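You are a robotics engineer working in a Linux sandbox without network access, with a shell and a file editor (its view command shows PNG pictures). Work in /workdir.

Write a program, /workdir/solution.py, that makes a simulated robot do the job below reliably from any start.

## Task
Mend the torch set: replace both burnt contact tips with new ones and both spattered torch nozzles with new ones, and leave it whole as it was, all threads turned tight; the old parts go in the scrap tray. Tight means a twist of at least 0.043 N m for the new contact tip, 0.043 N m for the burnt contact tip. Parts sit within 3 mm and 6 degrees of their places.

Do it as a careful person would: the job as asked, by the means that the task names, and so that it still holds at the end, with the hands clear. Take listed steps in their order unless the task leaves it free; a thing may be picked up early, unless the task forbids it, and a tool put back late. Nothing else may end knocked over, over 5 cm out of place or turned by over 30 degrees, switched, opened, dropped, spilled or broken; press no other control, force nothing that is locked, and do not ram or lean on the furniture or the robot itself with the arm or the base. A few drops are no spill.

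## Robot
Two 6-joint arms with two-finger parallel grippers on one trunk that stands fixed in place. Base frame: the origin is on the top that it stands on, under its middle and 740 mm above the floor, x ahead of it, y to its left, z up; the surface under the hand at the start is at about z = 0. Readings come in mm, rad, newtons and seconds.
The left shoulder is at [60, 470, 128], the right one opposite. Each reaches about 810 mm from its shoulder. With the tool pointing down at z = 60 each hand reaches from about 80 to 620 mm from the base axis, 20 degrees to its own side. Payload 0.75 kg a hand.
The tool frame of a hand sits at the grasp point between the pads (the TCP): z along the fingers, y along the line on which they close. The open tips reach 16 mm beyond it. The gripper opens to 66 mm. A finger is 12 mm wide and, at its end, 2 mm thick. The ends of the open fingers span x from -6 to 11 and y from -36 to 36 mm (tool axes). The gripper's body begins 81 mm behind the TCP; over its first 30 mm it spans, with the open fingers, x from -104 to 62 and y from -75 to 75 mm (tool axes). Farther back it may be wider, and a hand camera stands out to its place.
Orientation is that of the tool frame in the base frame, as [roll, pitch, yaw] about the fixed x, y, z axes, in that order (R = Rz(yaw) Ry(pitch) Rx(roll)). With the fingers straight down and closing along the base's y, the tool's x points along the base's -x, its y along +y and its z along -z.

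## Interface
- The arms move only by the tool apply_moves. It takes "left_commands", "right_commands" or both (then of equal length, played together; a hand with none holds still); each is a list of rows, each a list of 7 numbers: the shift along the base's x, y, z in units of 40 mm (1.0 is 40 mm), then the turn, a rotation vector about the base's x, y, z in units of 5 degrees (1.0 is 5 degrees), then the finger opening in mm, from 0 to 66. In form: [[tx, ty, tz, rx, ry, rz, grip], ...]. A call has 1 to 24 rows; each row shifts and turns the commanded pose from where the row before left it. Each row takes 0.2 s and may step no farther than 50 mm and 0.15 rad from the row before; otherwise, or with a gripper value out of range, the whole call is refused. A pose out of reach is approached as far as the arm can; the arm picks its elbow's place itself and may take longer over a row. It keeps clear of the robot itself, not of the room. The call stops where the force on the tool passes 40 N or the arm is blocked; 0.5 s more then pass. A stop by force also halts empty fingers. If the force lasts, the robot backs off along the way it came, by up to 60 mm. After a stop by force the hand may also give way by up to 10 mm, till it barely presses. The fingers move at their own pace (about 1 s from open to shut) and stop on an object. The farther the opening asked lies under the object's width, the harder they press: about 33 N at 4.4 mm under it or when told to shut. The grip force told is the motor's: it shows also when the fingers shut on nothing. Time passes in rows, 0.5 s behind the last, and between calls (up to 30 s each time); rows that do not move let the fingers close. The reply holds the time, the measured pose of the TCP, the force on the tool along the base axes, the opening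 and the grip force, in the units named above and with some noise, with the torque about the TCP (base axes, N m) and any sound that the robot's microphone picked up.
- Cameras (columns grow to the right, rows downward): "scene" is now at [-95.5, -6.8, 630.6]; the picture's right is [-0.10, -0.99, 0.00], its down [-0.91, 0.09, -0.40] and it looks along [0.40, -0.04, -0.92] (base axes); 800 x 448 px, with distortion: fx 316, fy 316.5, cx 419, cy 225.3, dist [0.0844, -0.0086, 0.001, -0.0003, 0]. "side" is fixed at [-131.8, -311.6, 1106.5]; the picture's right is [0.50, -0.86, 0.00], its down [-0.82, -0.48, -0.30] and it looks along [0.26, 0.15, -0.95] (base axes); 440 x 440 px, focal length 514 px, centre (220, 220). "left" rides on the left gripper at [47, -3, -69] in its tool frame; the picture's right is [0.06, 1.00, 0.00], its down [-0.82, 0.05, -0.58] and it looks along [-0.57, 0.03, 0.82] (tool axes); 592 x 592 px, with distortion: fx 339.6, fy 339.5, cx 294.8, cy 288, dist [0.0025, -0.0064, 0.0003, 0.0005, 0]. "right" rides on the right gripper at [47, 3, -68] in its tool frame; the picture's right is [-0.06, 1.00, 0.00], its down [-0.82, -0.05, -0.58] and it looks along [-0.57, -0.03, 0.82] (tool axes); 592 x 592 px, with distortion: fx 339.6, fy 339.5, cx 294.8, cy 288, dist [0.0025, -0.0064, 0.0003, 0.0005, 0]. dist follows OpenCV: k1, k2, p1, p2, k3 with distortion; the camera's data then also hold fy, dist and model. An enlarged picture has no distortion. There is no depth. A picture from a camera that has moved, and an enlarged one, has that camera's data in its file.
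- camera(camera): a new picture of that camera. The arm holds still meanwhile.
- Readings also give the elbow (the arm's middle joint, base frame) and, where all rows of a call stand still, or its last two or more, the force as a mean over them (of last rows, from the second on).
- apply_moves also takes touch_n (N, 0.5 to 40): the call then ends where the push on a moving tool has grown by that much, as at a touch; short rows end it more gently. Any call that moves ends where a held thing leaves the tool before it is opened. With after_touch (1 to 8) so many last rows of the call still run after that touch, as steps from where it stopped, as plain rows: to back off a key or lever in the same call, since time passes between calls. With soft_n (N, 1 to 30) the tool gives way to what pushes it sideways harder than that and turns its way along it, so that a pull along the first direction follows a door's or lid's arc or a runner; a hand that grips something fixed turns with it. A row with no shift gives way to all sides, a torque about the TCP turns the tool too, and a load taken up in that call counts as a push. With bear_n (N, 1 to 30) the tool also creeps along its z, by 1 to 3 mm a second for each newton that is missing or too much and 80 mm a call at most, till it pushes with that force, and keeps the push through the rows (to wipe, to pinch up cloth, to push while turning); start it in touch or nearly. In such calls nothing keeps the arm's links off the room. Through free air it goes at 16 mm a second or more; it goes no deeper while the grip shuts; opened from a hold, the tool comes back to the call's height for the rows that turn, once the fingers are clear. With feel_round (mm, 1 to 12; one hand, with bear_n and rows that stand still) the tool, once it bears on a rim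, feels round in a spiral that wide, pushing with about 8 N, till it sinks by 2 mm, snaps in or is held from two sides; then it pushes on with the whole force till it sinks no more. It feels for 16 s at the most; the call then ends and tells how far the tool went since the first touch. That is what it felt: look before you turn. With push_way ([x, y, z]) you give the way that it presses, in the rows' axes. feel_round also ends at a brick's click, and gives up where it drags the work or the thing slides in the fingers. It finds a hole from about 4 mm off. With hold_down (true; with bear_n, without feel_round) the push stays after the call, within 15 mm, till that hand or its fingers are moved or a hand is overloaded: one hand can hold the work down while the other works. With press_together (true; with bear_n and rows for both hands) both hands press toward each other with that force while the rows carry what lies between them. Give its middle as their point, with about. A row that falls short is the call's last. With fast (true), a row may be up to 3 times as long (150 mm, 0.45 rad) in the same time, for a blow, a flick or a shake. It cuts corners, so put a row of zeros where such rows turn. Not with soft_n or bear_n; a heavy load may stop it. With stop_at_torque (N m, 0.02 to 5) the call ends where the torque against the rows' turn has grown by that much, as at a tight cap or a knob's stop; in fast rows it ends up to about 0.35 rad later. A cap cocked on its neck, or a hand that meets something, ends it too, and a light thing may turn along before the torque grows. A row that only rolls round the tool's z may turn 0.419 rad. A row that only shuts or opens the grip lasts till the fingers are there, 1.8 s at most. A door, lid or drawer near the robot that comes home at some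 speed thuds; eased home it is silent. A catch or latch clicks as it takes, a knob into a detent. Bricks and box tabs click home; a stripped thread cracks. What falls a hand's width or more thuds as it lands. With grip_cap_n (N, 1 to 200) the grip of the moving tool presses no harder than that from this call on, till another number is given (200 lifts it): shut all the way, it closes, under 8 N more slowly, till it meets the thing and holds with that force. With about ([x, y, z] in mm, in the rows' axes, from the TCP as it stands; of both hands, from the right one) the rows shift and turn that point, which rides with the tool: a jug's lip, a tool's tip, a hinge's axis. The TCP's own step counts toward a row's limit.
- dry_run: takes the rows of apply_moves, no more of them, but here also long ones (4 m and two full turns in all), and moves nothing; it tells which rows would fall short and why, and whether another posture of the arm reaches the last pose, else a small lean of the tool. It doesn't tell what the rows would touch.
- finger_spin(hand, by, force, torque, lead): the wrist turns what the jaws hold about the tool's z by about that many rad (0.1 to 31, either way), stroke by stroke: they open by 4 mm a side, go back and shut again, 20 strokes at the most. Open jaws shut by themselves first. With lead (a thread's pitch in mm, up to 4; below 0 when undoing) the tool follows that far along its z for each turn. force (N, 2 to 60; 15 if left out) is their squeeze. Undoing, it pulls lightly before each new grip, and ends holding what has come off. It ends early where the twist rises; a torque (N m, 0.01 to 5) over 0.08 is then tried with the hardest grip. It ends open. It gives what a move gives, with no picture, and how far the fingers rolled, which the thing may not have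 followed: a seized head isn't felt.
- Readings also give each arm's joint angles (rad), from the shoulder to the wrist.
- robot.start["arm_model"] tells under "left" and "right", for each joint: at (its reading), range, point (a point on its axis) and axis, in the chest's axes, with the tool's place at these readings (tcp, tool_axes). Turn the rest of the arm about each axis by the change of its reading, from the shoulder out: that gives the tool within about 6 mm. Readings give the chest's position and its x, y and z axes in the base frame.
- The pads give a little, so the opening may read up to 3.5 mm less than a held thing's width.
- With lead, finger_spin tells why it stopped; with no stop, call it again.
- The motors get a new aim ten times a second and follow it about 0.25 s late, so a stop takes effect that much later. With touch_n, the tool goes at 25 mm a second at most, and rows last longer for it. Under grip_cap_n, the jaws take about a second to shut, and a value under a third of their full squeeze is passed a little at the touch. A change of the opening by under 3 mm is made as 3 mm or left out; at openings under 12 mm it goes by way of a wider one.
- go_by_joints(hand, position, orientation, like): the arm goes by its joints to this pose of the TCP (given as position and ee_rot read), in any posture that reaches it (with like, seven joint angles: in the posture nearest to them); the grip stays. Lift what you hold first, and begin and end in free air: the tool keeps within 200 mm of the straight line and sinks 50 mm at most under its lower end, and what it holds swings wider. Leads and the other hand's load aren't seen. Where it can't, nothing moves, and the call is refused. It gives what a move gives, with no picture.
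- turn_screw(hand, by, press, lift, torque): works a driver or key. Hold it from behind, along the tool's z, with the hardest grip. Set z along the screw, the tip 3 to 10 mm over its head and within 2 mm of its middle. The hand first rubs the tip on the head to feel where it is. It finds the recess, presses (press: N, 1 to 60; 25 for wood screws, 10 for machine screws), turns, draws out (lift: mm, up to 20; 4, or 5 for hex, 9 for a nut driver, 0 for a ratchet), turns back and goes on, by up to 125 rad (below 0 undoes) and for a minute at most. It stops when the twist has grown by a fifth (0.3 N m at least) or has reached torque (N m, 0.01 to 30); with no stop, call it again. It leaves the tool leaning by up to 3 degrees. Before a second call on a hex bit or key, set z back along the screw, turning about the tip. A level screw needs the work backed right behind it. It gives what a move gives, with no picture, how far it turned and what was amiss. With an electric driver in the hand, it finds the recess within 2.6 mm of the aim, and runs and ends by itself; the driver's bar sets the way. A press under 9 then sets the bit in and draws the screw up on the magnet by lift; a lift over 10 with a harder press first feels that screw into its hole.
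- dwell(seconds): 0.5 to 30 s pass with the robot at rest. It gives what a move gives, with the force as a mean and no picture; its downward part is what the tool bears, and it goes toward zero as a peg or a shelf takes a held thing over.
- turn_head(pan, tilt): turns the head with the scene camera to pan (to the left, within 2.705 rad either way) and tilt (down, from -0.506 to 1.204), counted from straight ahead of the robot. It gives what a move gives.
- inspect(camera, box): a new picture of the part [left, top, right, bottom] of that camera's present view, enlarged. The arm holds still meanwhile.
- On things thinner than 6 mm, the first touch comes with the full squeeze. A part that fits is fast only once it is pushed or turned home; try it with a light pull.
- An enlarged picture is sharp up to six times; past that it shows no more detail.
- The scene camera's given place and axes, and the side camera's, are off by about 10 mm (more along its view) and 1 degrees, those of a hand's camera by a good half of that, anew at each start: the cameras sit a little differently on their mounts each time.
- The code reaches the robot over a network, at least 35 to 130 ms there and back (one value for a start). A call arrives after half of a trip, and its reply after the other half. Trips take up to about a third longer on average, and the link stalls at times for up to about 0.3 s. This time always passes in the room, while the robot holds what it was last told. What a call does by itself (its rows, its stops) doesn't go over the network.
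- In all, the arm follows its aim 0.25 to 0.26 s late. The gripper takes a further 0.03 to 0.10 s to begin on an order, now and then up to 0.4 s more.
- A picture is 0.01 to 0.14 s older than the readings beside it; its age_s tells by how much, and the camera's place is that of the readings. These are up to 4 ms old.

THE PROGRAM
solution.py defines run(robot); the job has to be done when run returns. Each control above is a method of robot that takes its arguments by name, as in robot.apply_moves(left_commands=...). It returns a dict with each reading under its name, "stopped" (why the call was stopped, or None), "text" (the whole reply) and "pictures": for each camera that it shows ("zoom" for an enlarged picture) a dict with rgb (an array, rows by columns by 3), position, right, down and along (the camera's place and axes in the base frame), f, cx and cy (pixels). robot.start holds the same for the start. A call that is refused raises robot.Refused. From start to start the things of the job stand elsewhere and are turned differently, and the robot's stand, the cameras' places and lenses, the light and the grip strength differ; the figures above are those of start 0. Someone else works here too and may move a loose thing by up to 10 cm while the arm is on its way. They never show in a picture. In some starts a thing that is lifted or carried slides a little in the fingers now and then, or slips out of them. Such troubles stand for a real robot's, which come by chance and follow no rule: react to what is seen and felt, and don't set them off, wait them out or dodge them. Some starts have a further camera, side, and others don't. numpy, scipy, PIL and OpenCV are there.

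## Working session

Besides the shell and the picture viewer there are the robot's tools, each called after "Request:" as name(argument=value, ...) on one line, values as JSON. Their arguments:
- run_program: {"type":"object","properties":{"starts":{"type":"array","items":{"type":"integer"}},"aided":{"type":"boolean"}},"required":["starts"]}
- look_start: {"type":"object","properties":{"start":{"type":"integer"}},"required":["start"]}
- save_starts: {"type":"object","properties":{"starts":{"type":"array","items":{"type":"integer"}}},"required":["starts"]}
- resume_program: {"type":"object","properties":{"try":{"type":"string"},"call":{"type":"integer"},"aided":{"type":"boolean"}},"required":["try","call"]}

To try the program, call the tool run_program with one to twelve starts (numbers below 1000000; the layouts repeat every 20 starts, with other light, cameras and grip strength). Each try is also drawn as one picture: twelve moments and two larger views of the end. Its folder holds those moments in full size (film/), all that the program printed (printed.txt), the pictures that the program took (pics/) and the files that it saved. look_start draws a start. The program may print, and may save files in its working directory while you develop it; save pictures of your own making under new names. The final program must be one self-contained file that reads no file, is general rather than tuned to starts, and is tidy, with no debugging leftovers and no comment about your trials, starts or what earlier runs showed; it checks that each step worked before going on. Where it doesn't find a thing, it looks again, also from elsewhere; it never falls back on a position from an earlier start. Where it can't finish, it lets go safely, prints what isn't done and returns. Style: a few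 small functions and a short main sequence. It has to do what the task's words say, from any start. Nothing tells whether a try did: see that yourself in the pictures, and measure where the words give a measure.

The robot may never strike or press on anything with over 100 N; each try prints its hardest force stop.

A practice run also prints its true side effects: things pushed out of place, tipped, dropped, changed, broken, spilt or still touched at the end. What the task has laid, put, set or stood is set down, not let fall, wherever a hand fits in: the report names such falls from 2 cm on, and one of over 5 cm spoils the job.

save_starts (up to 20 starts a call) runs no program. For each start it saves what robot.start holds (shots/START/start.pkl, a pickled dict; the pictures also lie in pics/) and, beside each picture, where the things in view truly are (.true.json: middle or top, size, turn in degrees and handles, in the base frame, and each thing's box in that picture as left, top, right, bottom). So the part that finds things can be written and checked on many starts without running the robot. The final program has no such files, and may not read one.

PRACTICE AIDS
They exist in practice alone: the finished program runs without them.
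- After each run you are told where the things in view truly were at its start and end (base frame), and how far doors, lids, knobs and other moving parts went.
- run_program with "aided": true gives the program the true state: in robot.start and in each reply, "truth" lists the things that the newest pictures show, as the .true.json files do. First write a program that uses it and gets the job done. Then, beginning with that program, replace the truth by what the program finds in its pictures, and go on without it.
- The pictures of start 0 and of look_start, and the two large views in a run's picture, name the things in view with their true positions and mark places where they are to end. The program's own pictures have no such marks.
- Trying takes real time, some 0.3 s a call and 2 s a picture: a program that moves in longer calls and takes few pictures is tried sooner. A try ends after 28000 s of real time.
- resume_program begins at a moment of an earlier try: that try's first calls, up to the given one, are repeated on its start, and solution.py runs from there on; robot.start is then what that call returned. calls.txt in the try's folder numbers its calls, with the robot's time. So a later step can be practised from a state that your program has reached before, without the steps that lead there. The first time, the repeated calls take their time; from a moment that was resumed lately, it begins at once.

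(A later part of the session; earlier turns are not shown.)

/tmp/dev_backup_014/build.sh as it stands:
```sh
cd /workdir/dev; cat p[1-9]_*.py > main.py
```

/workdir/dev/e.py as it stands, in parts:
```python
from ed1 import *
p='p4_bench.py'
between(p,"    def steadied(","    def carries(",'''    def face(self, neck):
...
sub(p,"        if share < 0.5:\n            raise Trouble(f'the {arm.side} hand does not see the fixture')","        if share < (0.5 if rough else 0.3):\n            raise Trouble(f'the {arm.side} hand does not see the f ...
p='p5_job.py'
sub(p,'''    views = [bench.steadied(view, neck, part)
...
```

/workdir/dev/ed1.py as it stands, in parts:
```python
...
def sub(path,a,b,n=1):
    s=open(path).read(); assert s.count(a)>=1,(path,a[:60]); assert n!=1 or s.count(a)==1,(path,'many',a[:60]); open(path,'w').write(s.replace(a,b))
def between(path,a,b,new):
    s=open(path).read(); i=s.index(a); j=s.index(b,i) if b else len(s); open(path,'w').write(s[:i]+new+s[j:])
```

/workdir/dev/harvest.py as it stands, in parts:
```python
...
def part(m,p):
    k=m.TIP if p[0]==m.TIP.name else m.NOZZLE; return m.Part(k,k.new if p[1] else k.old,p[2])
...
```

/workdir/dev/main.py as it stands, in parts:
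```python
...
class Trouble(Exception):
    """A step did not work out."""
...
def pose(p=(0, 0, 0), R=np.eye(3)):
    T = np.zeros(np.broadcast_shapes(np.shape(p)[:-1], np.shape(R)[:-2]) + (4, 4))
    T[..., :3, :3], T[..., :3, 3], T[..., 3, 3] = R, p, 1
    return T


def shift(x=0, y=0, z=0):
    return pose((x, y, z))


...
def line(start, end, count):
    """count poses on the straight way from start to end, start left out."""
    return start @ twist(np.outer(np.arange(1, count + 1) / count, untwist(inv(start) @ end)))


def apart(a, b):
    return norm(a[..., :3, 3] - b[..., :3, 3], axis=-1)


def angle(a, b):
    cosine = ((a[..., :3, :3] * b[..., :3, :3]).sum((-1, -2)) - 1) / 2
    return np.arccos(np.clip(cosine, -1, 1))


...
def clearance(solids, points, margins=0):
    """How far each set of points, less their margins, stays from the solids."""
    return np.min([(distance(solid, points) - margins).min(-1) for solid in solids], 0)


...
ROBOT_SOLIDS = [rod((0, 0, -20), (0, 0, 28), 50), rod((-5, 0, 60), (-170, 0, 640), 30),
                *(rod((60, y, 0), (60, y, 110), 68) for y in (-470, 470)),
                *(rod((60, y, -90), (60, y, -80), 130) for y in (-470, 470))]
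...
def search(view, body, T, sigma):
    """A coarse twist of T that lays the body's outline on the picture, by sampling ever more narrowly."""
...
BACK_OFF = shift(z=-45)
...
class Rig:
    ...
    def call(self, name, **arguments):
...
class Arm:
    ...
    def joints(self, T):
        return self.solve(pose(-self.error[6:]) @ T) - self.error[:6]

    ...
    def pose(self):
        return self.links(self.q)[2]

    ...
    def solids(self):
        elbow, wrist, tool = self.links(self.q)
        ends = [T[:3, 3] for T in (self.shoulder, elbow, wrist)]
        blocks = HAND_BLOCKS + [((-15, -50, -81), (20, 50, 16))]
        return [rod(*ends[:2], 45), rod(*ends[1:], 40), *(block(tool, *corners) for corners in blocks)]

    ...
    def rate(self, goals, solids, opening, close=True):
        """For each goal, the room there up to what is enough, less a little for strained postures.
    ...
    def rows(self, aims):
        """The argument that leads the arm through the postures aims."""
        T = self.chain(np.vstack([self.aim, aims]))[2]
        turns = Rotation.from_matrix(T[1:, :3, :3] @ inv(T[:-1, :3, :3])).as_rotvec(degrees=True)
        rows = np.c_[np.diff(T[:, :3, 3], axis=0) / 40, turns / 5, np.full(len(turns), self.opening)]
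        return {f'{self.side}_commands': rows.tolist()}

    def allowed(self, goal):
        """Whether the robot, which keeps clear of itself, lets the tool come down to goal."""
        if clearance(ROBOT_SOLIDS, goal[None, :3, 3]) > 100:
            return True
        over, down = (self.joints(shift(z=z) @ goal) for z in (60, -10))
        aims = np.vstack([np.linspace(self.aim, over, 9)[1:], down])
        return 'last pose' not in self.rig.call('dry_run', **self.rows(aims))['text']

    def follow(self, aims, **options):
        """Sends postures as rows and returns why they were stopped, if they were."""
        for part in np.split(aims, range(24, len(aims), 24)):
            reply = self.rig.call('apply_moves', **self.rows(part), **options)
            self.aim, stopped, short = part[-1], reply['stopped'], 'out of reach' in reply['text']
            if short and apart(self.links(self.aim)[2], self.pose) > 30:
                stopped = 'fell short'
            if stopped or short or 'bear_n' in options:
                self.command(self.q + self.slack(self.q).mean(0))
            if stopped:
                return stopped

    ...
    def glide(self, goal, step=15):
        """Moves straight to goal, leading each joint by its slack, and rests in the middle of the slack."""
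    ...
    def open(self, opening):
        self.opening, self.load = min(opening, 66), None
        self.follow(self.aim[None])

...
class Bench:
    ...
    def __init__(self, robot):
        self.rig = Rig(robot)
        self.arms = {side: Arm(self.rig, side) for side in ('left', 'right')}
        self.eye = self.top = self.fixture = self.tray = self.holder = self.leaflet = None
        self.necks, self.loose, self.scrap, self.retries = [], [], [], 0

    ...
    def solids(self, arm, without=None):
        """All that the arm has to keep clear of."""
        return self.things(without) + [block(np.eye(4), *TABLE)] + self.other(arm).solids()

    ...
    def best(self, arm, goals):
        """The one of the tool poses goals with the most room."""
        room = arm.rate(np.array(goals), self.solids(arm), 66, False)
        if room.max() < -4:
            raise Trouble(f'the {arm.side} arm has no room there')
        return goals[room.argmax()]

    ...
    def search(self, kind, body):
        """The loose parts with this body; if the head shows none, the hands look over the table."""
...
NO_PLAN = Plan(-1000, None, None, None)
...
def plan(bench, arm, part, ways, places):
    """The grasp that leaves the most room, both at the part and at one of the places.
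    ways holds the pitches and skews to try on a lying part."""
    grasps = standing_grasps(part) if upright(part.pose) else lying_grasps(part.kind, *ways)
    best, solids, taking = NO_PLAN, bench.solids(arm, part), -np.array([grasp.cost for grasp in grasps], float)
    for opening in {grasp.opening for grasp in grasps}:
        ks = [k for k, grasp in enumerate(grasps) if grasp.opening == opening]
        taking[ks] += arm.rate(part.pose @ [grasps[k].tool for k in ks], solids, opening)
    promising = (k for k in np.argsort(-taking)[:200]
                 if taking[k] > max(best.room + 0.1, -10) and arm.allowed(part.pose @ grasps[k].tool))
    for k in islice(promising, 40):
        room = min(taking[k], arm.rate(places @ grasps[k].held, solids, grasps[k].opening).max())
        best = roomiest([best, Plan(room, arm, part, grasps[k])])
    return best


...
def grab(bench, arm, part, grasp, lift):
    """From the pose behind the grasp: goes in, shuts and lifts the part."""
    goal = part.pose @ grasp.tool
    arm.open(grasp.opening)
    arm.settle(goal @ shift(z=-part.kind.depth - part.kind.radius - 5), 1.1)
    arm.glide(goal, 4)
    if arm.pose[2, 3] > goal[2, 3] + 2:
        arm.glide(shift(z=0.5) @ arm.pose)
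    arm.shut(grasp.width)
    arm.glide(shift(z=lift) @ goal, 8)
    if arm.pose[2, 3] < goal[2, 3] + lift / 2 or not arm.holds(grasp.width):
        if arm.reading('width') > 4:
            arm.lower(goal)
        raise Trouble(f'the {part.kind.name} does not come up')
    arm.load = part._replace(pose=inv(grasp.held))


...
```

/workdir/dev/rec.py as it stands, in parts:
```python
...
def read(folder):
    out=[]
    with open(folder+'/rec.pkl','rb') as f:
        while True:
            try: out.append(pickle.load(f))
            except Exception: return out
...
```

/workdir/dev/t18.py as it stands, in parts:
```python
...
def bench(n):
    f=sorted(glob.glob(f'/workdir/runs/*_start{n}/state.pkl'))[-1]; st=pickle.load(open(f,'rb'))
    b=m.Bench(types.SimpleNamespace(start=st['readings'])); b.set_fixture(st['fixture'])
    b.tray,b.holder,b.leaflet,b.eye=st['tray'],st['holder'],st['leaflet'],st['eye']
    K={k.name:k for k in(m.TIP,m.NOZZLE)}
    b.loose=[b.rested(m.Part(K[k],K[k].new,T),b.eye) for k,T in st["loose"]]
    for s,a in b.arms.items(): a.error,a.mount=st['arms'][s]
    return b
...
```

```bash
cd /workdir/dev; cat rec.py; cat ed1.py; ls /workdir | head -50; ls /workdir/runs | tail -40; grep -h -i -A3 "dry_run" /workdir/runs/024_start111/log.txt | head -60
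```

```text
"""Development wrapper: records calls, logs the program's steps to log.txt, can replay an earlier try up to a call."""
import sys, pickle, time, traceback, functools, io, contextlib, os
import numpy as np, cv2
np.set_printoptions(precision=1, suppress=True, linewidth=220)
class Done(BaseException): pass
def pack(reply):
    r=dict(reply)
    if r.get('pictures'):
        r['pictures']={k:{**p,'rgb':cv2.imencode('.png',np.asarray(p['rgb']),[cv2.IMWRITE_PNG_COMPRESSION,1])[1]} for k,p in r['pictures'].items()}
    return r
def unpack(reply):
    r=dict(reply)
    if r.get('pictures'):
        r['pictures']={k:{**p,'rgb':cv2.imdecode(p['rgb'],cv2.IMREAD_COLOR)} for k,p in r['pictures'].items()}
    return r
def read(folder):
    out=[]
    with open(folder+'/rec.pkl','rb') as f:
        while True:
            try: out.append(pickle.load(f))
            except Exception: return out
class Refused(Exception): pass
class Recorder:
    def __init__(s,robot,replay=None,upto=0,out='.'):
        s.robot=robot; s.n=0; s.Refused=robot.Refused if robot else Refused; s.old=read(replay) if replay else None; s.upto=upto
        s.start=unpack(s.old[0][2]) if replay else robot.start
        s.f=open(out+'/rec.pkl','wb') if robot else None; s.logf=open(out+'/log.txt','w'); s.t=0; s.truth={}; s.depth=0; s.last=s.start
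        if s.f: pickle.dump(('start',{},pack(s.start)),s.f)
    def log(s,*a): print(s.n,f't{s.t:.0f}',' '*s.depth,*a,file=s.logf,flush=True)
    def __getattr__(s,name):
        def call(**k):
            if s.old and s.n<s.upto:
                if s.n+1>=len(s.old): raise Done
                nm,kk,r=s.old[s.n+1]
                if nm!=name: s.log('DIVERGED',nm,name); raise Done
                s.n+=1
                if s.f: pickle.dump((nm,kk,r),s.f)
                if 'refused' in r: raise s.Refused(r['refused'])
                r=unpack(r)
            else:
                if not s.robot: raise Done
                try: r=getattr(s.robot,name)(**k)
                except s.Refused as e:
                    s.n+=1; pickle.dump((name,k,{'refused':str(e)}),s.f); s.log('REFUSED',name,e); raise
                s.n+=1; pickle.dump((name,k,pack(r)),s.f); s.f.flush()
            s.t=r.get('time',s.t); s.last=r
            if r.get('stopped'): s.log('STOP',r['stopped'][:200])
            for l in r.get('text','').split('\n'):
                if 'heard' in l or 'sound' in l or 'fell short' in l: s.log('TEXT',l[:150])
            return r
        return call
def dv(m,a,b):
    v=m.untwist(m.inv(a)@b); return np.r_[v[:3],np.degrees(v[3:])]
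def instrument(m,R):
    def wrap(owner,name,show=None,enter=None):
        f=getattr(owner,name,None)
        if f is None: return
        @functools.wraps(f)
        def g(*a,**k):
            if enter: R.log('>',name,enter(*a,**k)); R.depth+=1
            try: r=f(*a,**k)
            except m.Trouble as e:
                if not getattr(e,'seen',0): R.log('TROUBLE',name,e); e.seen=1
                raise
            finally:
                if enter: R.depth-=1
            if show:
                t=show(r,*a,**k)
                if t is not None: R.log(name,t)
            return r
        setattr(owner,name,g)
    P=lambda T:T[:3,3]
    wrap(m,'fit',lambda r,v,b,T,*a,**k:f'{r[1]:.2f} {dv(m,T,r[0])} at {P(r[0])}')
    wrap(m.Arm,'learn',lambda r,a,T:f'{a.side} err {a.error[:6]*1e3} {a.error[6:]} res {[round(float(m.apart(a.links(q)[2],T)),1) for q,T in a.sightings[-5:]]}')
    wrap(m.Arm,'glide',lambda r,a,T,*x,**k:f"{a.side[0]} {P(T)} miss {P(a.pose)-P(T)} {np.degrees(m.angle(a.pose,T)):.1f} dq {((a.q-a.joints(T))*1e3).round()} F {a.reading('contact_force')}")
    wrap(m.Arm,'roll',lambda r,a,x,*y,**k:f"{x:.1f} q6 {a.q[5]:.2f} p {P(a.pose)} Tz {a.reading('ft_torque')[2]} F {a.reading('contact_force')} w {a.reading('width')}")
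    wrap(m.Arm,'shut',lambda r,a,*x,**k:f"w {a.reading('width')} f {a.reading('gripper_force')} p {P(a.pose)}")
    wrap(m.Arm,'travel',None,lambda a,T,*x,**k:f'{a.side} {P(T)} z {T[:3,2].round(1)} q {a.joints(T)}')
    wrap(m,'plan',lambda r,*a,**k:'none' if r.arm is None else f'room {r.room:.1f} {r.arm.side} {P(r.part.pose)} toolz {(r.part.pose@r.grasp.tool)[:3,2]} w {r.grasp.width} o {r.grasp.opening:.0f} skew {np.degrees(m.angle(r.grasp.tool,r.grasp.held)):.0f} cost {r.grasp.cost:.1f}')
    wrap(m,'watch',lambda r,b,a,n:f'{P(r)-P(n.pose)} lean {np.degrees(r[:2,2])}')
    wrap(m.Bench,'check',lambda r,b,n,kind,body:f'{n.side} {kind.name} {"new" if body is kind.new else "old"} {r and round(n.parts[-1].pose[2,3],1)}')
    wrap(m.Bench,'survey',lambda r,b,*a,**k:f"tray {None if b.tray is None else P(b.tray)} holder {None if b.holder is None else P(b.holder)} leaflet {b.leaflet and P(b.leaflet[0])} "+' '.join(f'{p.kind.name[0]}{P(p.pose)}{p.pose[:3,2]}' for p in b.loose),lambda *a,**k:'')
    for n in('scrap','renew'): wrap(m,n,None,lambda b,neck,kind:f'{getattr(neck,"side",neck)} {kind.name}')
    for n in('prepare','pick','grab','put_on','discard','lay_aside','unscrew','tighten','push_home','free_hands','line_up'): wrap(m,n,None,lambda *a,**k:'')
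    for n in('locate','calibrate','search'): wrap(m.Bench,n,None,lambda *a,**k:'')
def load_main(path='/workdir/dev/main.py'):
    import types
    src=open(path).read(); m=types.ModuleType('main'); m.__file__=path; sys.modules['main']=m; exec(compile(src,path,'exec'),m.__dict__); return m,src
def go(robot,entry=None,replay=None,upto=0,out='.',path='/workdir/dev/main.py'):
    m,src=load_main(path); R=Recorder(robot,replay,upto,out); instrument(m,R); t0=time.time()
    import harvest; harvest.hook(m,R,out)
    if robot: open(out+'/main_copy.py','w').write(src)
    try: (entry or (lambda m,R:m.run(R)))(m,R)
    except Done: pass
    except Exception as e:
        R.log(traceback.format_exc()); print('CRASH',repr(e)[:150])
    R.log('END real',round(time.time()-t0))
    return m,R
import re
def sub(path,a,b,n=1):
    s=open(path).read(); assert s.count(a)>=1,(path,a[:60]); assert n!=1 or s.count(a)==1,(path,'many',a[:60]); open(path,'w').write(s.replace(a,b))
def between(path,a,b,new):
    s=open(path).read(); i=s.index(a); j=s.index(b,i) if b else len(s); open(path,'w').write(s[:i]+new+s[j:])
dev
pics
runs
shots
solution.py
start0
018_start67
018_start71
018_start72
018_start73
018_start75
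018_start78
018_start79
019_start0
020_start61
020_start63
020_start71
020_start73
020_start84
020_start85
020_start86
020_start87
020_start88
020_start89
020_start90
020_start94
021_start63
022_start63
023_start1
023_start11
023_start15
023_start16
023_start2
023_start7
024_start100
024_start101
024_start102
024_start103
024_start111
024_start112
024_start114
024_start115
024_start116
024_start117
024_start118
024_start119
```

```bash
cd /workdir/dev; cat p1_shapes.py; cat p2_see.py
```

```text
"""Mends the torch set.

The old nozzles are pulled off and the old contact tips unscrewed, and all go into the scrap tray.
Each new part is picked from the table, turned upright, lined up over its neck in the pictures of
the free hand and the head, and then screwed or pushed home from above.

Poses are 4 x 4 matrices in mm. The torch fixture is the reference for the cameras and the arms.
"""
from collections import namedtuple
from itertools import islice, product

import cv2
import numpy as np
from numpy.linalg import inv, norm
from scipy.ndimage import gaussian_filter1d
from scipy.optimize import least_squares
from scipy.spatial.transform import Rotation


class Trouble(Exception):
    """A step did not work out."""


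# ---------------------------------------------------------------- poses

def pose(p=(0, 0, 0), R=np.eye(3)):
    T = np.zeros(np.broadcast_shapes(np.shape(p)[:-1], np.shape(R)[:-2]) + (4, 4))
    T[..., :3, :3], T[..., :3, 3], T[..., 3, 3] = R, p, 1
    return T


def shift(x=0, y=0, z=0):
    return pose((x, y, z))


def twist(v):
    """The pose for a shift v[:3] and a rotation vector v[3:]."""
    v = np.asarray(v, float)
    R = Rotation.from_rotvec(v[..., 3:].reshape(-1, 3)).as_matrix()
    return pose(v[..., :3], R.reshape(v.shape[:-1] + (3, 3)))


def untwist(T):
    return np.r_[T[:3, 3], Rotation.from_matrix(T[:3, :3]).as_rotvec()]


def turn(axis, radians):
    return twist(np.multiply.outer(radians, np.eye(6)[3 + 'xyz'.index(axis)]))


def turned(axis, degrees):
    return turn(axis, np.radians(degrees))


def moved(T, points):
    return points @ np.swapaxes(T[..., :3, :3], -1, -2) + T[..., None, :3, 3]


def line(start, end, count):
    """count poses on the straight way from start to end, start left out."""
    return start @ twist(np.outer(np.arange(1, count + 1) / count, untwist(inv(start) @ end)))


def apart(a, b):
    return norm(a[..., :3, 3] - b[..., :3, 3], axis=-1)


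def angle(a, b):
    cosine = ((a[..., :3, :3] * b[..., :3, :3]).sum((-1, -2)) - 1) / 2
    return np.arccos(np.clip(cosine, -1, 1))


def along(T):
    """The pose with T's place and z axis whose x axis is level."""
    x, y, z = T[:3, 2]
    return pose(T[:3, 3]) @ turn('z', np.arctan2(x, -y)) @ turn('x', np.arccos(np.clip(z, -1, 1)))


def upright(T):
    return abs(T[2, 2]) > 0.8


def squared(T):
    """A loose part's pose: quite upright (or upside down) if it nearly is, else with its x axis level."""
    return pose(T[:3, 3]) @ turned('x', 0 if T[2, 2] > 0 else 180) if upright(T) else along(T)


def aimed(azimuth, pitch):
    """A tool that points to azimuth, pitch degrees below level, with its camera on top."""
    return turned('z', azimuth) @ turned('y', 90 + pitch) @ turned('z', 180)


# ---------------------------------------------------------------- shapes
# A body, for finding a thing in pictures, is a list of (convex point cloud, tint).
# A solid, for keeping clear of it, is a rounded box: (pose, half sizes, radius).

TEAL, DARK, BRASS, COPPER, YELLOW, WHITE, GREEN, OTHER = range(1, 9)


def lathe(*profile):
    a = np.linspace(0, 2 * np.pi, 48, endpoint=False)
    return np.vstack([np.c_[r * np.cos(a), r * np.sin(a), 0 * a + z] for r, z in profile])


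def cuboid(low, high, step=16):
    axes = [np.linspace(a, b, int((b - a) / step) + 2) for a, b in zip(low, high)]
    grid = np.stack(np.meshgrid(*axes), -1).reshape(-1, 3)
    return grid[(np.isclose(grid, low) | np.isclose(grid, high)).any(1)]


def placed(T, body):
    return [(moved(T, cloud), tint) for cloud, tint in body]


def block(T, low, high):
    return T @ pose(np.add(low, high) / 2), np.subtract(high, low) / 2, 0


def rod(start, end, radius):
    way = np.subtract(end, start)
    T = along(pose(np.add(start, end) / 2, np.outer(way / norm(way), (0, 0, 1))))
    return T, np.array([0, 0, norm(way) / 2]), radius


def rods(T, table):
    return [rod(*moved(T, np.array(ends)), radius) for *ends, radius in table]


def distance(solid, points):
    T, half, radius = solid
    d = abs((points - T[:3, 3]) @ T[:3, :3]) - half
    return norm(np.maximum(d, 0), axis=-1) + np.minimum(d.max(-1), 0) - radius


def clearance(solids, points, margins=0):
    """How far each set of points, less their margins, stays from the solids."""
    return np.min([(distance(solid, points) - margins).min(-1) for solid in solids], 0)


def finger(opening, *sections):
    """Points on both fingers from sections (z, lowest x, highest x, inner y, outer y)."""
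    return [np.array([(x, side * (opening / 2 + y), z) for z, *ends in sections
                      for x in np.linspace(*ends[:2], 3) for y in ends[2:]]) for side in (-1, 1)]


FINGER_END = (16.3, -1.4, 8.6, -0.1, 1.6)
FINGER_MIDDLE = (-30, -18.2, 17.7, 4.65, 22.2)
FINGER_ROOT = (-55, -27, 30, 5, 30)
FINGER_SECTIONS = [*np.linspace(FINGER_END, FINGER_MIDDLE, 12), *np.linspace(FINGER_MIDDLE, FINGER_ROOT, 4)]
HAND_BLOCKS = [((-27, -75, -110), (30, 75, -81)), ((30, -12, -102), (64, 12, -70)),
               ((-112, -23, -148), (-27, 23, -100)), ((-35, -35, -215), (35, 35, -110))]
HAND_POINTS = np.vstack([cuboid(*corners) for corners in HAND_BLOCKS])

# A part's pose is at its middle with z toward the nose. On a neck, its middle is at the height `entry` as it
# starts to go on, at `seat` where the fit gets close, at `loose` when it rests there, and at `home` when it is fast.
# To pick it up, the fingertips pass its axis by `depth`, at one of the `offsets` along it and leaning about it
# by one of the `rolls`; standing, it is taken at `waist`. `new` and `old` are its bodies.
Kind = namedtuple('Kind', 'name length radius entry seat loose home depth offsets rolls waist new old')
Part = namedtuple('Part', 'kind body pose')
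STUB = lathe((2.9, -16), (3.85, -13.8), (3.85, -8))
BARREL = lathe((5, -8), (5, 10), (3, 16))
SKIRT = lathe((12, -30), (12.5, -29.5), (12.5, -8))
MUZZLE = lathe((12.5, -8), (12.5, 13.7), (10.05, 30))
TIP = Kind('contact tip', 32, 5, 157, 157, 153, 149, 4.4, (3,), (0, -10, 10), 3,
           [(STUB, COPPER), (BARREL, COPPER)], [(STUB, COPPER), (BARREL, DARK)])
NOZZLE = Kind('nozzle', 60, 12.5, 195, 153, 147, 135, 9.5, (0, -18, 9), (0, -20, 20), -6,
              [(np.vstack([SKIRT, MUZZLE]), COPPER)], [(SKIRT, COPPER), (MUZZLE, DARK)])

TABLE = ((-2000, -2000, -100), (2000, 2000, 0))
WALL = ((10, -2000, 0), (100, 2000, 2000))
PLATE = ((-39, -128.8, 0), (48.7, 128.8, 11))
CLAMP = ((2.5, -19.4, 11), (47.3, 19.4, 39.5))
NECK = [(lathe((11.5, 94.3), (11.5, 105)), DARK), (lathe((8.85, 105), (8.85, 121.8), (7.9, 122.8)), BRASS),
        (lathe((6.7, 122.8), (6.7, 140.5), (6.2, 141)), BRASS)]
NECK_RODS = [((25, 0, 40), (0, 0, 85), 13), ((0, 0, 85), (0, 0, 112), 11.5), ((0, 0, 112), (0, 0, 136), 7)]
TRAY = ((-95, -95, 0), (95, 95, 30))
TRAY_FLOOR = ((-95, -95, 0), (95, 95, 4))
HOLDER = ((-60, -50, 0), (60, 50, 14))
HOLDER_PEGS = [((x, -20, 0), (x, -20, 25), 9) for x in (-30, 30)]
ROBOT_SOLIDS = [rod((0, 0, -20), (0, 0, 28), 50), rod((-5, 0, 60), (-170, 0, 640), 30),
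                *(rod((60, y, 0), (60, y, 110), 68) for y in (-470, 470)),
                *(rod((60, y, -90), (60, y, -80), 130) for y in (-470, 470))]


def part_solid(part):
    return part.pose, np.array([0, 0, part.kind.length / 2 - part.kind.radius / 2]), part.kind.radius


def part_points(part, spare=0):
    radius, end = part.kind.radius + spare, part.kind.length / 2 + spare
    return moved(part.pose, lathe(*((radius, z) for z in np.linspace(-end, end, 5)))[::6])


# ---------------------------------------------------------------- seeing

def stated_pose(picture):
    axes = np.c_[picture['right'], picture['down'], picture['along']]
    return pose(picture['position'], Rotation.from_matrix(axes).as_matrix())


def tint_maps(rgb):
    """For each tint, how much each pixel belongs to it (0 to 1). The green mat sets the white balance."""
    r, g, b = np.moveaxis(cv2.GaussianBlur(rgb, (0, 0), 0.8), 2, 0)
    light = r + g + b + 30
    red, blue = (r - g) / light, (b - g) / light
    mat = (red < -0.012) & (blue < 0.008) & (red + blue < -0.035) & (light > 200)
    if mat.mean() > 0.1:
        red, blue = red - np.median(red[mat]) - 0.045, blue - np.median(blue[mat]) - 0.04
    scores = {TEAL: np.minimum(blue - red - 0.032, light / 2000 - 0.04) / 0.025,
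              DARK: np.log(215 / light) / 0.4,
              BRASS: (red - blue - 0.065) / 0.035,
              COPPER: np.minimum(red - 0.05, red + blue + 0.04) / 0.02,
              YELLOW: np.minimum(-blue - 0.1, -red - blue - 0.045) / 0.02,
              WHITE: np.minimum(red + 0.025, light / 5000 - 0.075) / 0.012,
              GREEN: np.minimum(-0.015 - np.maximum(red, blue), light / 5000 - 0.03) / 0.01}
    return {tint: 0.5 + 0.5 * np.tanh(score) for tint, score in scores.items()}


def sample(image, uv):
    uv = np.clip(uv, -1e4, 1e4).astype(np.float32)
    return cv2.remap(image, uv[..., 0], uv[..., 1], cv2.INTER_LINEAR)


class View:
    """An undistorted picture from the camera pose T. cover holds convex clouds that hide what is behind them."""

    def __init__(self, picture, T, cover=()):
        self.T, self.cover = T, list(cover)
        self.f = np.array([picture['f'], picture.get('fy', picture['f'])])
        self.centre = np.array([picture['cx'], picture['cy']])
        self.rgb = np.asarray(picture['rgb'], np.float32)
        if 'dist' in picture:
            lens = np.vstack([np.c_[np.diag(self.f), self.centre], (0, 0, 1)])
            self.rgb = cv2.undistort(self.rgb, lens, np.array(picture['dist'], float))
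        self.tints = tint_maps(self.rgb)

    def project(self, points):
        q = (points - self.T[:3, 3]) @ self.T[:3, :3]
        return q[..., :2] / np.maximum(q[..., 2:], 1) * self.f + self.centre

    def depth(self, points):
        return (points - self.T[:3, 3]) @ self.T[:3, 2]

    def on_table(self, uv):
        way = np.c_[(uv - self.centre) / self.f, np.ones(len(uv))] @ self.T[:3, :3].T
        return self.T[:3, 3] - way * self.T[2, 3] / np.minimum(way[:, 2:], -0.05)

    def before(self, body):
        """The cover, cut off at the plane that holds the body's long axis and faces the camera."""
        if not body:
            return self.cover
        points = np.vstack([cloud for cloud, _ in body])
        centre, axis = points.mean(0), np.linalg.eigh(np.cov(points.T))[1][:, -1]
        facing = np.cross(axis, np.cross(self.T[:3, 3] - centre, axis))
        return [cloud[(cloud - centre) @ facing > 0] for cloud in self.cover]

    def paint(self, body):
        """A picture of the body's tints and the cover, and the corners of each piece's outline."""
        label, rims = np.zeros(self.rgb.shape[:2], np.uint8), []
        for cloud, tint in body + [(cloud, OTHER) for cloud in self.before(body)]:
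            cloud = cloud[self.depth(cloud) > 8]
            if len(cloud) > 2:
                rim = cloud[cv2.convexHull(self.project(cloud).astype(np.float32), returnPoints=False)[:, 0]]
                cv2.fillConvexPoly(label, np.int32(self.project(rim) * 16), tint, shift=4)
                rims.append((rim, tint))
        return label, rims


def outline(view, body, T, spacing=4):
    """Points (in the body's frame) on the visible outline of a body at T, their picture normals and tints."""
    label, rims = view.paint(placed(T, body))
    found = [np.zeros((0, 6))]
    for rim, tint in rims:
        if tint != OTHER:
            ahead = np.roll(rim, -1, 0)
            edge = view.project(ahead) - view.project(rim)
            length = norm(edge, axis=1)
            end = np.cumsum(length)
            walked = np.arange(spacing / 2, end[-1], spacing)
            k = np.searchsorted(end, walked)
            back = ((end[k] - walked) / length[k])[:, None]
            normals = edge[k, ::-1] * (1, -1) / length[k, None]
            found.append(np.c_[rim[k] * back + ahead[k] * (1 - back), normals, 0 * k + tint])
    found = np.vstack(found)
    uv = view.project(found[:, :3])
    shown = ((uv > 6) & (uv < np.array(label.shape[::-1]) - 7)).all(1)
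    found, uv = found[shown], uv[shown]
    inner, outer = (label[tuple(np.int32(uv + d * found[:, 3:5] + 0.5).T[::-1])] for d in (-2.5, 2.5))
    found = found[(inner == found[:, 5]) & (outer != inner) & (outer != OTHER)]
    return moved(inv(T), found[:, :3]), found[:, 3:5], found[:, 5].astype(int)


def tint_at(maps, uv, tints):
    values = np.zeros(uv.shape[:2], np.float32)
    for tint in np.unique(tints):
        values[tints == tint] = sample(maps[tint], uv[tints == tint])
    return values


def search(view, body, T, sigma):
    """A coarse twist of T that lays the body's outline on the picture, by sampling ever more narrowly."""
    rng, mean, spread = np.random.default_rng(0), np.zeros(6), 1.5 * np.diag(sigma) ** 2
    for _ in range(7):
        points, normals, tints = outline(view, body, T @ twist(mean), 7)
        if len(points) < 8:
            break
        trials = rng.multivariate_normal(mean, spread, 500)
        uv = np.swapaxes(view.project(moved(T @ twist(trials), points)), 0, 1)
        blur = float(np.clip(0.35 * np.median(uv.std(1)), 1.5, 12))
        soft = {tint: cv2.GaussianBlur(view.tints[tint], (0, 0), blur) for tint in np.unique(tints)}
        step = normals[:, None] * blur
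        score = (tint_at(soft, uv - step, tints) - tint_at(soft, uv + step, tints)).mean(0)
        best = trials[np.argsort(0.002 * ((trials / sigma) ** 2).sum(1) - score)[:20]]
        mean, spread = best.mean(0), 0.85 * np.cov(best.T) + 0.15 * spread
    return mean


def edges(view, uv, normals, tints, reach):
    """How many pixels along each normal the tint ends, and how clearly (0 to 1)."""
    t = np.arange(-reach - 4, reach + 4.1, 0.5)
    lines = uv[:, None] + t[:, None] * normals[:, None]
    drop = -9 * gaussian_filter1d(tint_at(view.tints, lines, tints), 3, axis=1, order=1)
    k = (drop * np.exp(-0.5 * (t / reach) ** 2))[:, 8:-8].argmax(1) + 8
    contrast = norm(gaussian_filter1d(sample(view.rgb, lines), 2, axis=1, order=1), axis=2)
    weight = contrast ** 3 * np.exp(-0.5 * ((t - t[k, None]) / 2) ** 2) + 1e-9
    return weight @ t / weight.sum(1), np.clip(2 * drop[np.arange(len(k)), k] - 0.3, 0, 1)


def fit(views, body, T, sigma, coarse=True):
    """The pose near T (sigma: mm and degrees, in T's axes) at which the body's outline fits the views,
    and the share of the outline that was found there."""
    sigma = np.r_[sigma[:3], np.radians(sigma[3:])] + 1e-4
    v = search(views[0], body, T, sigma) if coarse else np.zeros(6)
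    for reach in (14, 10, 7, 5, 3, 3):
        rows = [np.zeros((0, 8))]
        for view in views:
            points, normals, tints = outline(view, body, T @ twist(v))
            if len(points):
                uv = view.project(moved(T @ twist(v + np.vstack([np.zeros(6), np.diag(sigma) / 100])), points))
                slopes = 100 * ((uv[1:] - uv[0]) * normals).sum(2).T
                rows.append(np.column_stack([slopes, *edges(view, uv[0], normals, tints, reach)]))
        rows = np.vstack(rows)
        if len(rows) < 20:
            return T, 0
        slopes, miss, strength, step = rows[:, :6], rows[:, 6], rows[:, 7], np.zeros(6)
        for scale in reach * np.array([1, 0.6, 0.4, 0.3, 0.3]):
            weighted = slopes.T * strength / (scale + (miss - slopes @ step) ** 2 / scale) ** 2
            step = np.linalg.solve(weighted @ slopes + np.eye(6), weighted @ miss - v / sigma)
        v = v + step * sigma
    return T @ twist(v), np.mean((strength > 0.3) & (abs(miss - slopes @ step) < 1.5))


def clearest(fits):
    return max(fits, key=lambda found: found[1])


def ripple(view, T):
    """The logarithm of how much more a tip at T is rippled where its thread should be than at its nose."""
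    x, y, _ = (inv(T) @ view.T)[:3, 3]
    strips = np.stack(np.meshgrid(3.5, (-2, 0, 2), np.r_[-14:-6.5:50j, 6.5:14:50j]), -1).reshape(6, 50, 3)
    light = np.log(sample(view.rgb, view.project(moved(T @ turn('z', np.arctan2(y, x)), strips))).sum(-1) + 30)
    thread, nose = abs(gaussian_filter1d(light, 1.5, order=2)).reshape(3, 2, 50).mean((0, 2)) + 1e-6
    return np.log(thread / nose)


def fit_loose(view, part):
    """The pose of a lying or standing part near the given one, either way round, and its share."""
    sigma = (5, 5, 2, 2, 2, 0) if upright(part.pose) else (5, 2.5, 6, 5, 8, 0)
    fits = [fit([view], part.body, part.pose @ turned('y', degrees), sigma) for degrees in (0, 180)]
    scores = [share + (0.05 * ripple(view, T) if part.kind is TIP else 0) for T, share in fits]
    T, share = fits[int(scores[1] > scores[0] + 0.02)]
    return squared(T), share


def coverage(view, body, T):
    """How much of the visible area of a body at T shows the body's tints."""
    label = view.paint(placed(T, body))[0]
    return sum(view.tints[tint][label == tint].sum() for tint in {tint for _, tint in body}) / max(
        np.count_nonzero((label > 0) & (label != OTHER)), 1)


def regions(view, tint):
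    """The connected regions of a tint as arrays of pixels (column, row), the largest first."""
    _, label, stats, _ = cv2.connectedComponentsWithStats(np.uint8(view.tints[tint] > 0.5))
    areas = stats[:, cv2.CC_STAT_AREA]
    return [np.argwhere(label == k)[:, ::-1].astype(np.int32) for k in np.argsort(-areas) if k and areas[k] > 300]


def find_top(view):
    """The lowest and the highest x and y of the green table top."""
    for pixels in regions(view, GREEN):
        ends = np.percentile(view.on_table(pixels)[:, :2], (0.1, 99.9), axis=0)
        return ends.clip([(-200, -750), (560, 540)], [(-60, -540), (750, 750)])
    raise Trouble('the table is not in sight')


def patches(view, top, tint, size, height, least):
    """Level poses (x lengthwise) of rectangles of one tint at a height over the table top, the clearest first."""
    cell = max(1.5, size[1] / 20)
    grid = np.stack(np.meshgrid(*(np.arange(low - 90, high + 90, cell) for low, high in top.T), [height]), -1)[:, :, 0]
    plan = sample(view.tints[tint] * (view.paint([])[0] == 0), view.project(grid))
    _, label, stats, _ = cv2.connectedComponentsWithStats(np.uint8(plan > 0.5))
    plan[(label > 0) & (stats[label, cv2.CC_STAT_AREA] * cell ** 2 > max(4 * np.prod(size), 8000))] = 0
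    plan[((grid[..., :2] < top[0]) | (grid[..., :2] > top[1])).any(-1)] = 0
    half, border = np.array(size) / 2, max(4, size[1] / 6)
    span = np.arange(-(count := int((norm(half) + border) / cell)), count + 1) * cell
    offsets = np.stack(np.meshgrid(span, span), -1)
    headings, scores = range(0, 180, 10), []
    for heading in headings:
        beyond = (abs(offsets @ turned('z', heading)[:2, :2]) - half).max(-1)
        inside, around = beyond < 0, (beyond >= 0) & (beyond < border)
        scores.append(cv2.filter2D(plan, -1, np.float32(inside / inside.sum() - 0.8 * around / around.sum())))
    best, which = np.max(scores, 0), np.argmax(scores, 0)
    while best.max() > least:
        peak = np.unravel_index(best.argmax(), best.shape)
        T = pose(grid[peak]) @ turned('z', headings[which[peak]])
        yield T
        best[(abs((grid - grid[peak]) @ T[:3, :2]) < 1.7 * half).all(-1)] = 0


def find_leaflet(view):
    """The pose of the leaflet's foot (x away from the robot) and the half width that it may span, or None."""
    feet = []
    for pixels in regions(view, WHITE):
        rim = view.on_table(cv2.convexHull(pixels)[:, 0])
        rim = cv2.approxPolyDP(rim[:, :2].astype(np.float32), 8, True)[:, 0]
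        for a, b in zip(rim, np.roll(rim, -1, 0)):
            middle, (dx, dy) = (a + b) / 2, (b - a) * np.sign(b[1] - a[1])
            if abs(dy) > 200 and abs(dx) < dy and 150 < middle[0] < 600 and abs(middle[1]) < 450:
                feet.append((shift(*middle) @ turn('z', np.arctan2(-dx, dy)), max(215, 425 - norm(b - a) / 2)))
    return min(feet, key=lambda foot: foot[0][0, 3], default=None)
```

```bash
cd /workdir/dev; cat > t50.py <<'E'
import rec, sys, collections
for f in sys.argv[1:]:
    old=rec.read('/workdir/runs/'+f)
    c=collections.Counter()
    shown=0
    for n,(nm,k,r) in enumerate(old):
        if nm=='dry_run':
            c[r.get('text','')[:60]]+=1
            if shown<3 or ('last pose' in r.get('text','') and shown<6): print(n,repr(r.get('text')),[x for x in r if x!='text']); shown+=1
    print(f,c.most_common(8))
E
python3 t50.py 024_start111 024_start101 | cut -c1-700; grep -n "TROUBLE\|STOP\|plan \|> " /workdir/runs/024_start111/log.txt | grep -v travel | sed -n 1,200p | cut -c1-200 | grep -n -B3 -A3 TROUBLE | head -120
```

```text
271 'every row is in reach' ['stopped', 'every row is in reach', 'truth', 'pictures']
272 'every row is in reach' ['stopped', 'every row is in reach', 'truth', 'pictures']
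360 'every row is in reach' ['stopped', 'every row is in reach', 'truth', 'pictures']
464 "right hand would fall short: row 9 (row 9: the arm would meet the robot's body; short by 56.0 mm and 0.0 rad; no clear posture reaches the last pose from here; it does with the tool turned by [-0.262, 0.0, 0.017] rad about the base axes)" ['stopped', 'right hand would fall short', 'truth', 'pictures']
465 "right hand would fall short: row 9 (row 9: the arm would meet the robot's body; short by 72.0 mm and 0.017 rad; no clear posture reaches the last pose from here; it does with the tool turned by [-0.367, -0.367, 0.052] rad about the base axes)" ['stopped', 'right hand would fall short', 'truth', 'pictures']
534 "right hand would fall short: row 9 (row 9: the arm would meet the robot's body; short by 61.0 mm and 0.0 rad; no clear posture reaches the last pose from here; it does with the tool turned by [-0.367, -0.367, 0.052] rad about the base axes)" ['stopped', 'right hand would fall short', 'truth', 'pictures']
024_start111 [('right hand would fall short: row 9 (row 9: the arm would mee', 13), ('every row is in reach', 12), ('right hand would fall short: row 8, 9 (row 8: the arm would ', 1)]
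286 'every row is in reach' ['stopped', 'every row is in reach', 'truth', 'pictures']
385 'every row is in reach' ['stopped', 'every row is in reach', 'truth', 'pictures']
483 'every row is in reach' ['stopped', 'every row is in reach', 'truth', 'pictures']
493 "left hand would fall short: row 9 (row 9: the arm would meet the robot's body; short by 18.0 mm and 0.0 rad; no clear posture reaches the last pose from here; it does with the tool turned by [-0.192, 0.157, -0.07] rad about the base axes)" ['stopped', 'left hand would fall short', 'truth', 'pictures']
498 "left hand would fall short: row 9 (row 9: the arm would meet the robot's body; short by 17.0 mm and 0.0 rad; no clear posture reaches the last pose from here; it does with the tool turned by [-0.192, 0.157, -0.07] rad about the base axes)" ['stopped', 'left hand would fall short', 'truth', 'pictures']
512 "left hand would fall short: row 9 (row 9: the arm would meet the robot's body; short by 7.0 mm and 0.0 rad; no clear posture reaches the last pose from here; it does with the tool turned by [-0.244, 0.087, -0.07] rad about the base axes)" ['stopped', 'left hand would fall short', 'truth', 'pictures']
024_start101 [('every row is in reach', 39), ('left hand would fall short: row 9 (row 9: the arm would meet', 4)]
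70-553:536 t851   plan room 4.2 right [  36.1 -325.6   13.1] toolz [-0.2 -0.2 -1. ] w 25.0 o 35 skew 0 cost 0.2
71-554:536 t851   > pick 
72-559:541 t863    > grab 
73:564:548 t872     TROUBLE shut the right hand shut to 20.5 mm instead of 25.0
74-565:548 t872  > renew left nozzle
75-566:548 t872   > free_hands 
76-571:555 t884   > survey 
--
80-588:566 t884   plan room 4.2 right [  39.1 -326.9   13.4] toolz [-0.2 -0.2 -1. ] w 25.0 o 35 skew 0 cost 0.2
81-589:566 t884   > pick 
82-594:571 t897    > grab 
83:598:577 t905     TROUBLE shut the right hand shut to 0.0 mm instead of 25.0
84-599:577 t905  > renew left nozzle
85-600:577 t905   > free_hands 
86-605:584 t917   > survey 
--
90-622:595 t917   plan room 4.2 right [  39.  -326.7   13.1] toolz [-0.2 -0.2 -1. ] w 25.0 o 35 skew 0 cost 0.2
91-623:595 t917   > pick 
92-628:600 t929    > grab 
93:633:607 t938     TROUBLE shut the right hand shut to 18.5 mm instead of 25.0
94-634:607 t938  > renew left nozzle
95-635:607 t938   > free_hands 
96-640:614 t950   > survey 
--
100-657:625 t950   plan room 4.2 right [  38.2 -325.7   13. ] toolz [-0.2 -0.2 -1. ] w 25.0 o 35 skew 0 cost 0.2
101-658:625 t950   > pick 
102-663:630 t963    > grab 
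103:667:636 t971     TROUBLE shut the right hand shut to 19.1 mm instead of 25.0
104-668:636 t971  > renew left nozzle
105-669:636 t971   > free_hands 
106-674:643 t983   > survey 
--
110-691:654 t983   plan room 4.2 right [  38.1 -325.5   13. ] toolz [-0.2 -0.2 -1. ] w 25.0 o 35 skew 0 cost 0.2
111-692:654 t983   > pick 
112-697:659 t996    > grab 
113:702:666 t1005     TROUBLE shut the right hand shut to 20.5 mm instead of 25.0
114-703:666 t1005  > renew left nozzle
115-704:666 t1005   > free_hands 
116-709:673 t1017   > survey 
```

```bash
cd /workdir/dev; cat > t51.py <<'E'
import glob,re,sys
import numpy as np
out=[]
for run in sys.argv[1:]:
  for f in sorted(glob.glob(f'/workdir/runs/{run}_start*/log.txt')):
    L=open(f).read().split('\n')
    for i,l in enumerate(L):
        if '> grab' in l:
            j=i
            g=[]
            while j<len(L) and 'shut' not in L[j]:
                if ' glide ' in L[j]: g.append(L[j])
                j+=1
            ms=[np.array(re.search(r'miss \[([^\]]*)\]',x).group(1).split(),float) for x in g[-2:]]
            out.append((max(np.linalg.norm(m) for m in ms),f.split('/')[-2],L[j][:90],ms))
out.sort(key=lambda x:-x[0])
print(len(out))
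for o in out[:25]: print(round(o[0],1),*o[1:])
E
python3 t51.py 020 024 | cut -c1-220
```

```text
217
19.6 024_start111 577 t905     TROUBLE shut the right hand shut to 0.0 mm instead of 25.0 [array([ 2.5,  3.3, 19.2]), array([0.1, 0.5, 0.6])]
17.1 024_start111 636 t971     TROUBLE shut the right hand shut to 19.1 mm instead of 25.0 [array([ 2.3,  3. , 16.7]), array([-0.1, -0. , -0.4])]
16.4 024_start111 607 t938     TROUBLE shut the right hand shut to 18.5 mm instead of 25.0 [array([ 1.6,  3.9, 15.8]), array([ 0.1, -0.1,  0.3])]
15.9 024_start111 548 t872     TROUBLE shut the right hand shut to 20.5 mm instead of 25.0 [array([ 2.6,  2.6, 15.5]), array([0.6, 0.8, 0.2])]
14.9 024_start111 666 t1005     TROUBLE shut the right hand shut to 20.5 mm instead of 25.0 [array([ 1.8,  3.2, 14.4]), array([-0.2,  0.3,  0.3])]
13.6 024_start111 695 t1038     shut w 22.8 f 33.1 p [  42.5 -318.8   32.2] [array([ 2.7,  2.8, 13. ]), array([ 0.2, -0.3,  0.4])]
11.2 020_start71 564 t899     TROUBLE shut the right hand shut to 0.0 mm instead of 25.0 [array([ 1.2,  4. , 10.4]), array([ 0.1, -3.4,  5.4])]
4.6 024_start112 562 t891     shut w 21.5 f 32.9 p [ 191.4 -187.4   24. ] [array([ 0.1, -1.5,  0.9]), array([ 0.8,  0.2, -4.5])]
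4.0 020_start90 728 t1080     shut w 23.9 f 32.6 p [49.4 55.  28.8] [array([ 3.2, -1.1,  2.1]), array([ 1.1,  0.7, -0.3])]
3.8 020_start88 175 t257    shut w 8.6 f 33.4 p [ 188.4 -123.4  160.9] [array([-0.4, -0.6,  0.6]), array([ 2.1, -0.2, -3.2])]
3.8 024_start100 241 t390    shut w 8.6 f 33.0 p [145.8  16.9 162.3] [array([0. , 0.1, 0.1]), array([-0.1,  0.8, -3.7])]
3.5 020_start86 178 t271    shut w 8.6 f 32.9 p [ 151.5 -128.5  164.4] [array([-0.1,  0.9, -3.4]), array([-0.4,  0.5, -0.9])]
3.4 020_start71 390 t617     shut w 8.4 f 33.3 p [  54.2 -113.1   22.1] [array([-0.7, -0.7,  3.3]), array([0. , 0.3, 0. ])]
3.3 020_start73 293 t454     shut w 8.4 f 32.8 p [  79.3 -110.4   17.6] [array([-1.2,  1.2,  2.8]), array([ 0.8,  0.6, -0.4])]
3.2 020_start94 494 t639     shut w 8.4 f 33.2 p [91.5 22.7 20.9] [array([ 0.8, -0.1,  3.1]), array([-0.1,  0.4, -0.4])]
3.1 020_start87 59 t81    shut w 23.8 f 32.9 p [201.  -89.9 130.7] [array([-0.3,  0.3, -1. ]), array([ 0.9,  0.2, -3. ])]
3.0 020_start94 65 t83    shut w 23.6 f 33.2 p [ 157.4 -135.3  127.4] [array([ 0. , -0.3,  3. ]), array([-0.6, -0.9, -1.6])]
3.0 024_start112 60 t81    shut w 23.8 f 32.9 p [193.9 -82.1 132.3] [array([-0.1,  0.8, -2.9]), array([ 1.5,  0.6, -2.1])]
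3.0 020_start61 61 t83    shut w 23.7 f 33.3 p [ 197.8 -126.5  131.7] [array([-0.5,  0.3, -0.5]), array([ 1.1,  0.7, -2.7])]
2.8 024_start103 302 t462     shut w 8.6 f 32.9 p [  95.9 -112.6   19.5] [array([0.7, 0.4, 2.7]), array([ 0.7, -0.2, -0.2])]
2.8 020_start73 60 t82    shut w 23.6 f 33.2 p [180.1 -78.3 131.5] [array([ 0.4, -0.6,  0.6]), array([ 1.6, -0.6, -2.2])]
2.8 020_start85 53 t76    shut w 23.5 f 32.9 p [ 133.9 -130.   126.6] [array([-0.5,  0.1, -0.5]), array([-1.3,  0.8, -2.3])]
2.7 024_start101 396 t607     shut w 8.5 f 33.3 p [  13.  -311.6   17.1] [array([0.2, 1. , 2.5]), array([ 0. , -0.2, -0.3])]
2.7 020_start84 406 t630     shut w 8.6 f 32.8 p [219.8 -49.3  19.3] [array([-0.7, -1.2,  2.3]), array([ 0. , -0.5, -0.4])]
2.7 024_start114 458 t611     shut w 8.6 f 32.8 p [83.  25.6 21.3] [array([-0.4, -0.4,  2.6]), array([-0.3,  0.4,  0. ])]
```

```bash
cd /workdir/dev; cat > e1.py <<'E'
from ed1 import sub, between
between('p3_arms.py','    def allowed(self, goal):','    def follow(self, aims','''    def allowed(self, goal):
        """Whether the robot, which keeps clear of itself, lets the tool come down to goal and rise again."""
        if clearance(ROBOT_SOLIDS, goal[None, :3, 3]) > 100:
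            return True
        low = shift(z=-10) @ goal
        way = self.joints(np.vstack([line(shift(z=10) @ goal @ BACK_OFF, low, 9), line(low, shift(z=60) @ goal, 7)]))
        aims = np.vstack([np.linspace(self.aim, way[0], 8)[1:-1], way])
        return 'fall short' not in self.rig.call('dry_run', **self.rows(aims))['text']

''')
sub('p4_bench.py',"self.necks, self.loose, self.scrap, self.retries = [], [], [], 0","self.necks, self.loose, self.scrap, self.failed_grasps, self.retries = [], [], [], [], 0")
between('p5_job.py','    best, solids, taking = NO_PLAN','    for k in islice(promising, 40):','''    tools, solids, best = part.pose @ [grasp.tool for grasp in grasps], bench.solids(arm, part), NO_PLAN
    taking = -np.array([grasp.cost for grasp in grasps], float)
    for opening in {grasp.opening for grasp in grasps}:
        ks = [k for k, grasp in enumerate(grasps) if grasp.opening == opening]
        taking[ks] += arm.rate(tools[ks], solids, opening)
    for failed in bench.failed_grasps:
        taking -= 2 * ((apart(tools, failed) < 30) & (angle(tools, failed) < 0.2))
    promising = (k for k in np.argsort(-taking)[:200] if taking[k] > max(best.room + 0.1, -10) and arm.allowed(tools[k]))
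''')
sub('p5_job.py','''    goal = part.pose @ grasp.tool
    arm.open(grasp.opening)
''','''    goal = part.pose @ grasp.tool
    bench.failed_grasps.append(goal)
    arm.open(grasp.opening)
''')
sub('p5_job.py','''    arm.glide(goal, 4)
    if arm.pose[2, 3] > goal[2, 3] + 2:
''','''    arm.glide(goal, 4)
    if apart(arm.pose, goal) > 8:
        raise Trouble(f'the {arm.side} hand does not get to the {part.kind.name}')
    if arm.pose[2, 3] > goal[2, 3] + 2:
''')
sub('p5_job.py','''        raise Trouble(f'the {part.kind.name} does not come up')
    arm.load''','''        raise Trouble(f'the {part.kind.name} does not come up')
    bench.failed_grasps.pop()
    arm.load''')
E
python3 e1.py; sh build.sh; awk 'length>120{print FILENAME": "FNR": "length}' main.py; cat /workdir/solution.py; cat summ.py
```

```text
main.py: 1076: 121
import sys; sys.path.insert(0,'/workdir/dev')
import rec
def run(robot): rec.go(robot)
import sys,re,glob,os
for f in sorted(glob.glob(f'/workdir/runs/{sys.argv[1]}_start*'),key=os.path.getmtime):
    L=open(f+'/log.txt').read().split('\n')
    print('==',f.split('/')[-1],L[-2][:40])
    for l in L:
        if re.search(r'TROUBLE|REFUSED|Traceback|Error|fell short|crack|thud',l) or ('STOP' in l and 'torque grew' not in l): print('  ',re.sub(' +',' ',l)[:150])
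```

```bash
cd /workdir/dev; cat > e1.py <<'E'
from ed1 import sub, between
sub('p5_job.py','''    promising = (k for k in np.argsort(-taking)[:200] if taking[k] > max(best.room + 0.1, -10) and arm.allowed(tools[k]))
''','''    promising = (k for k in np.argsort(-taking)[:200]
                 if taking[k] > max(best.room + 0.1, -10) and arm.allowed(tools[k]))
''')
E
python3 e1.py; sh build.sh; awk 'length>120{print FILENAME": "FNR": "length}' main.py; python3 -c "import ast;ast.parse(open('main.py').read())"
```

```text
(no output)
```

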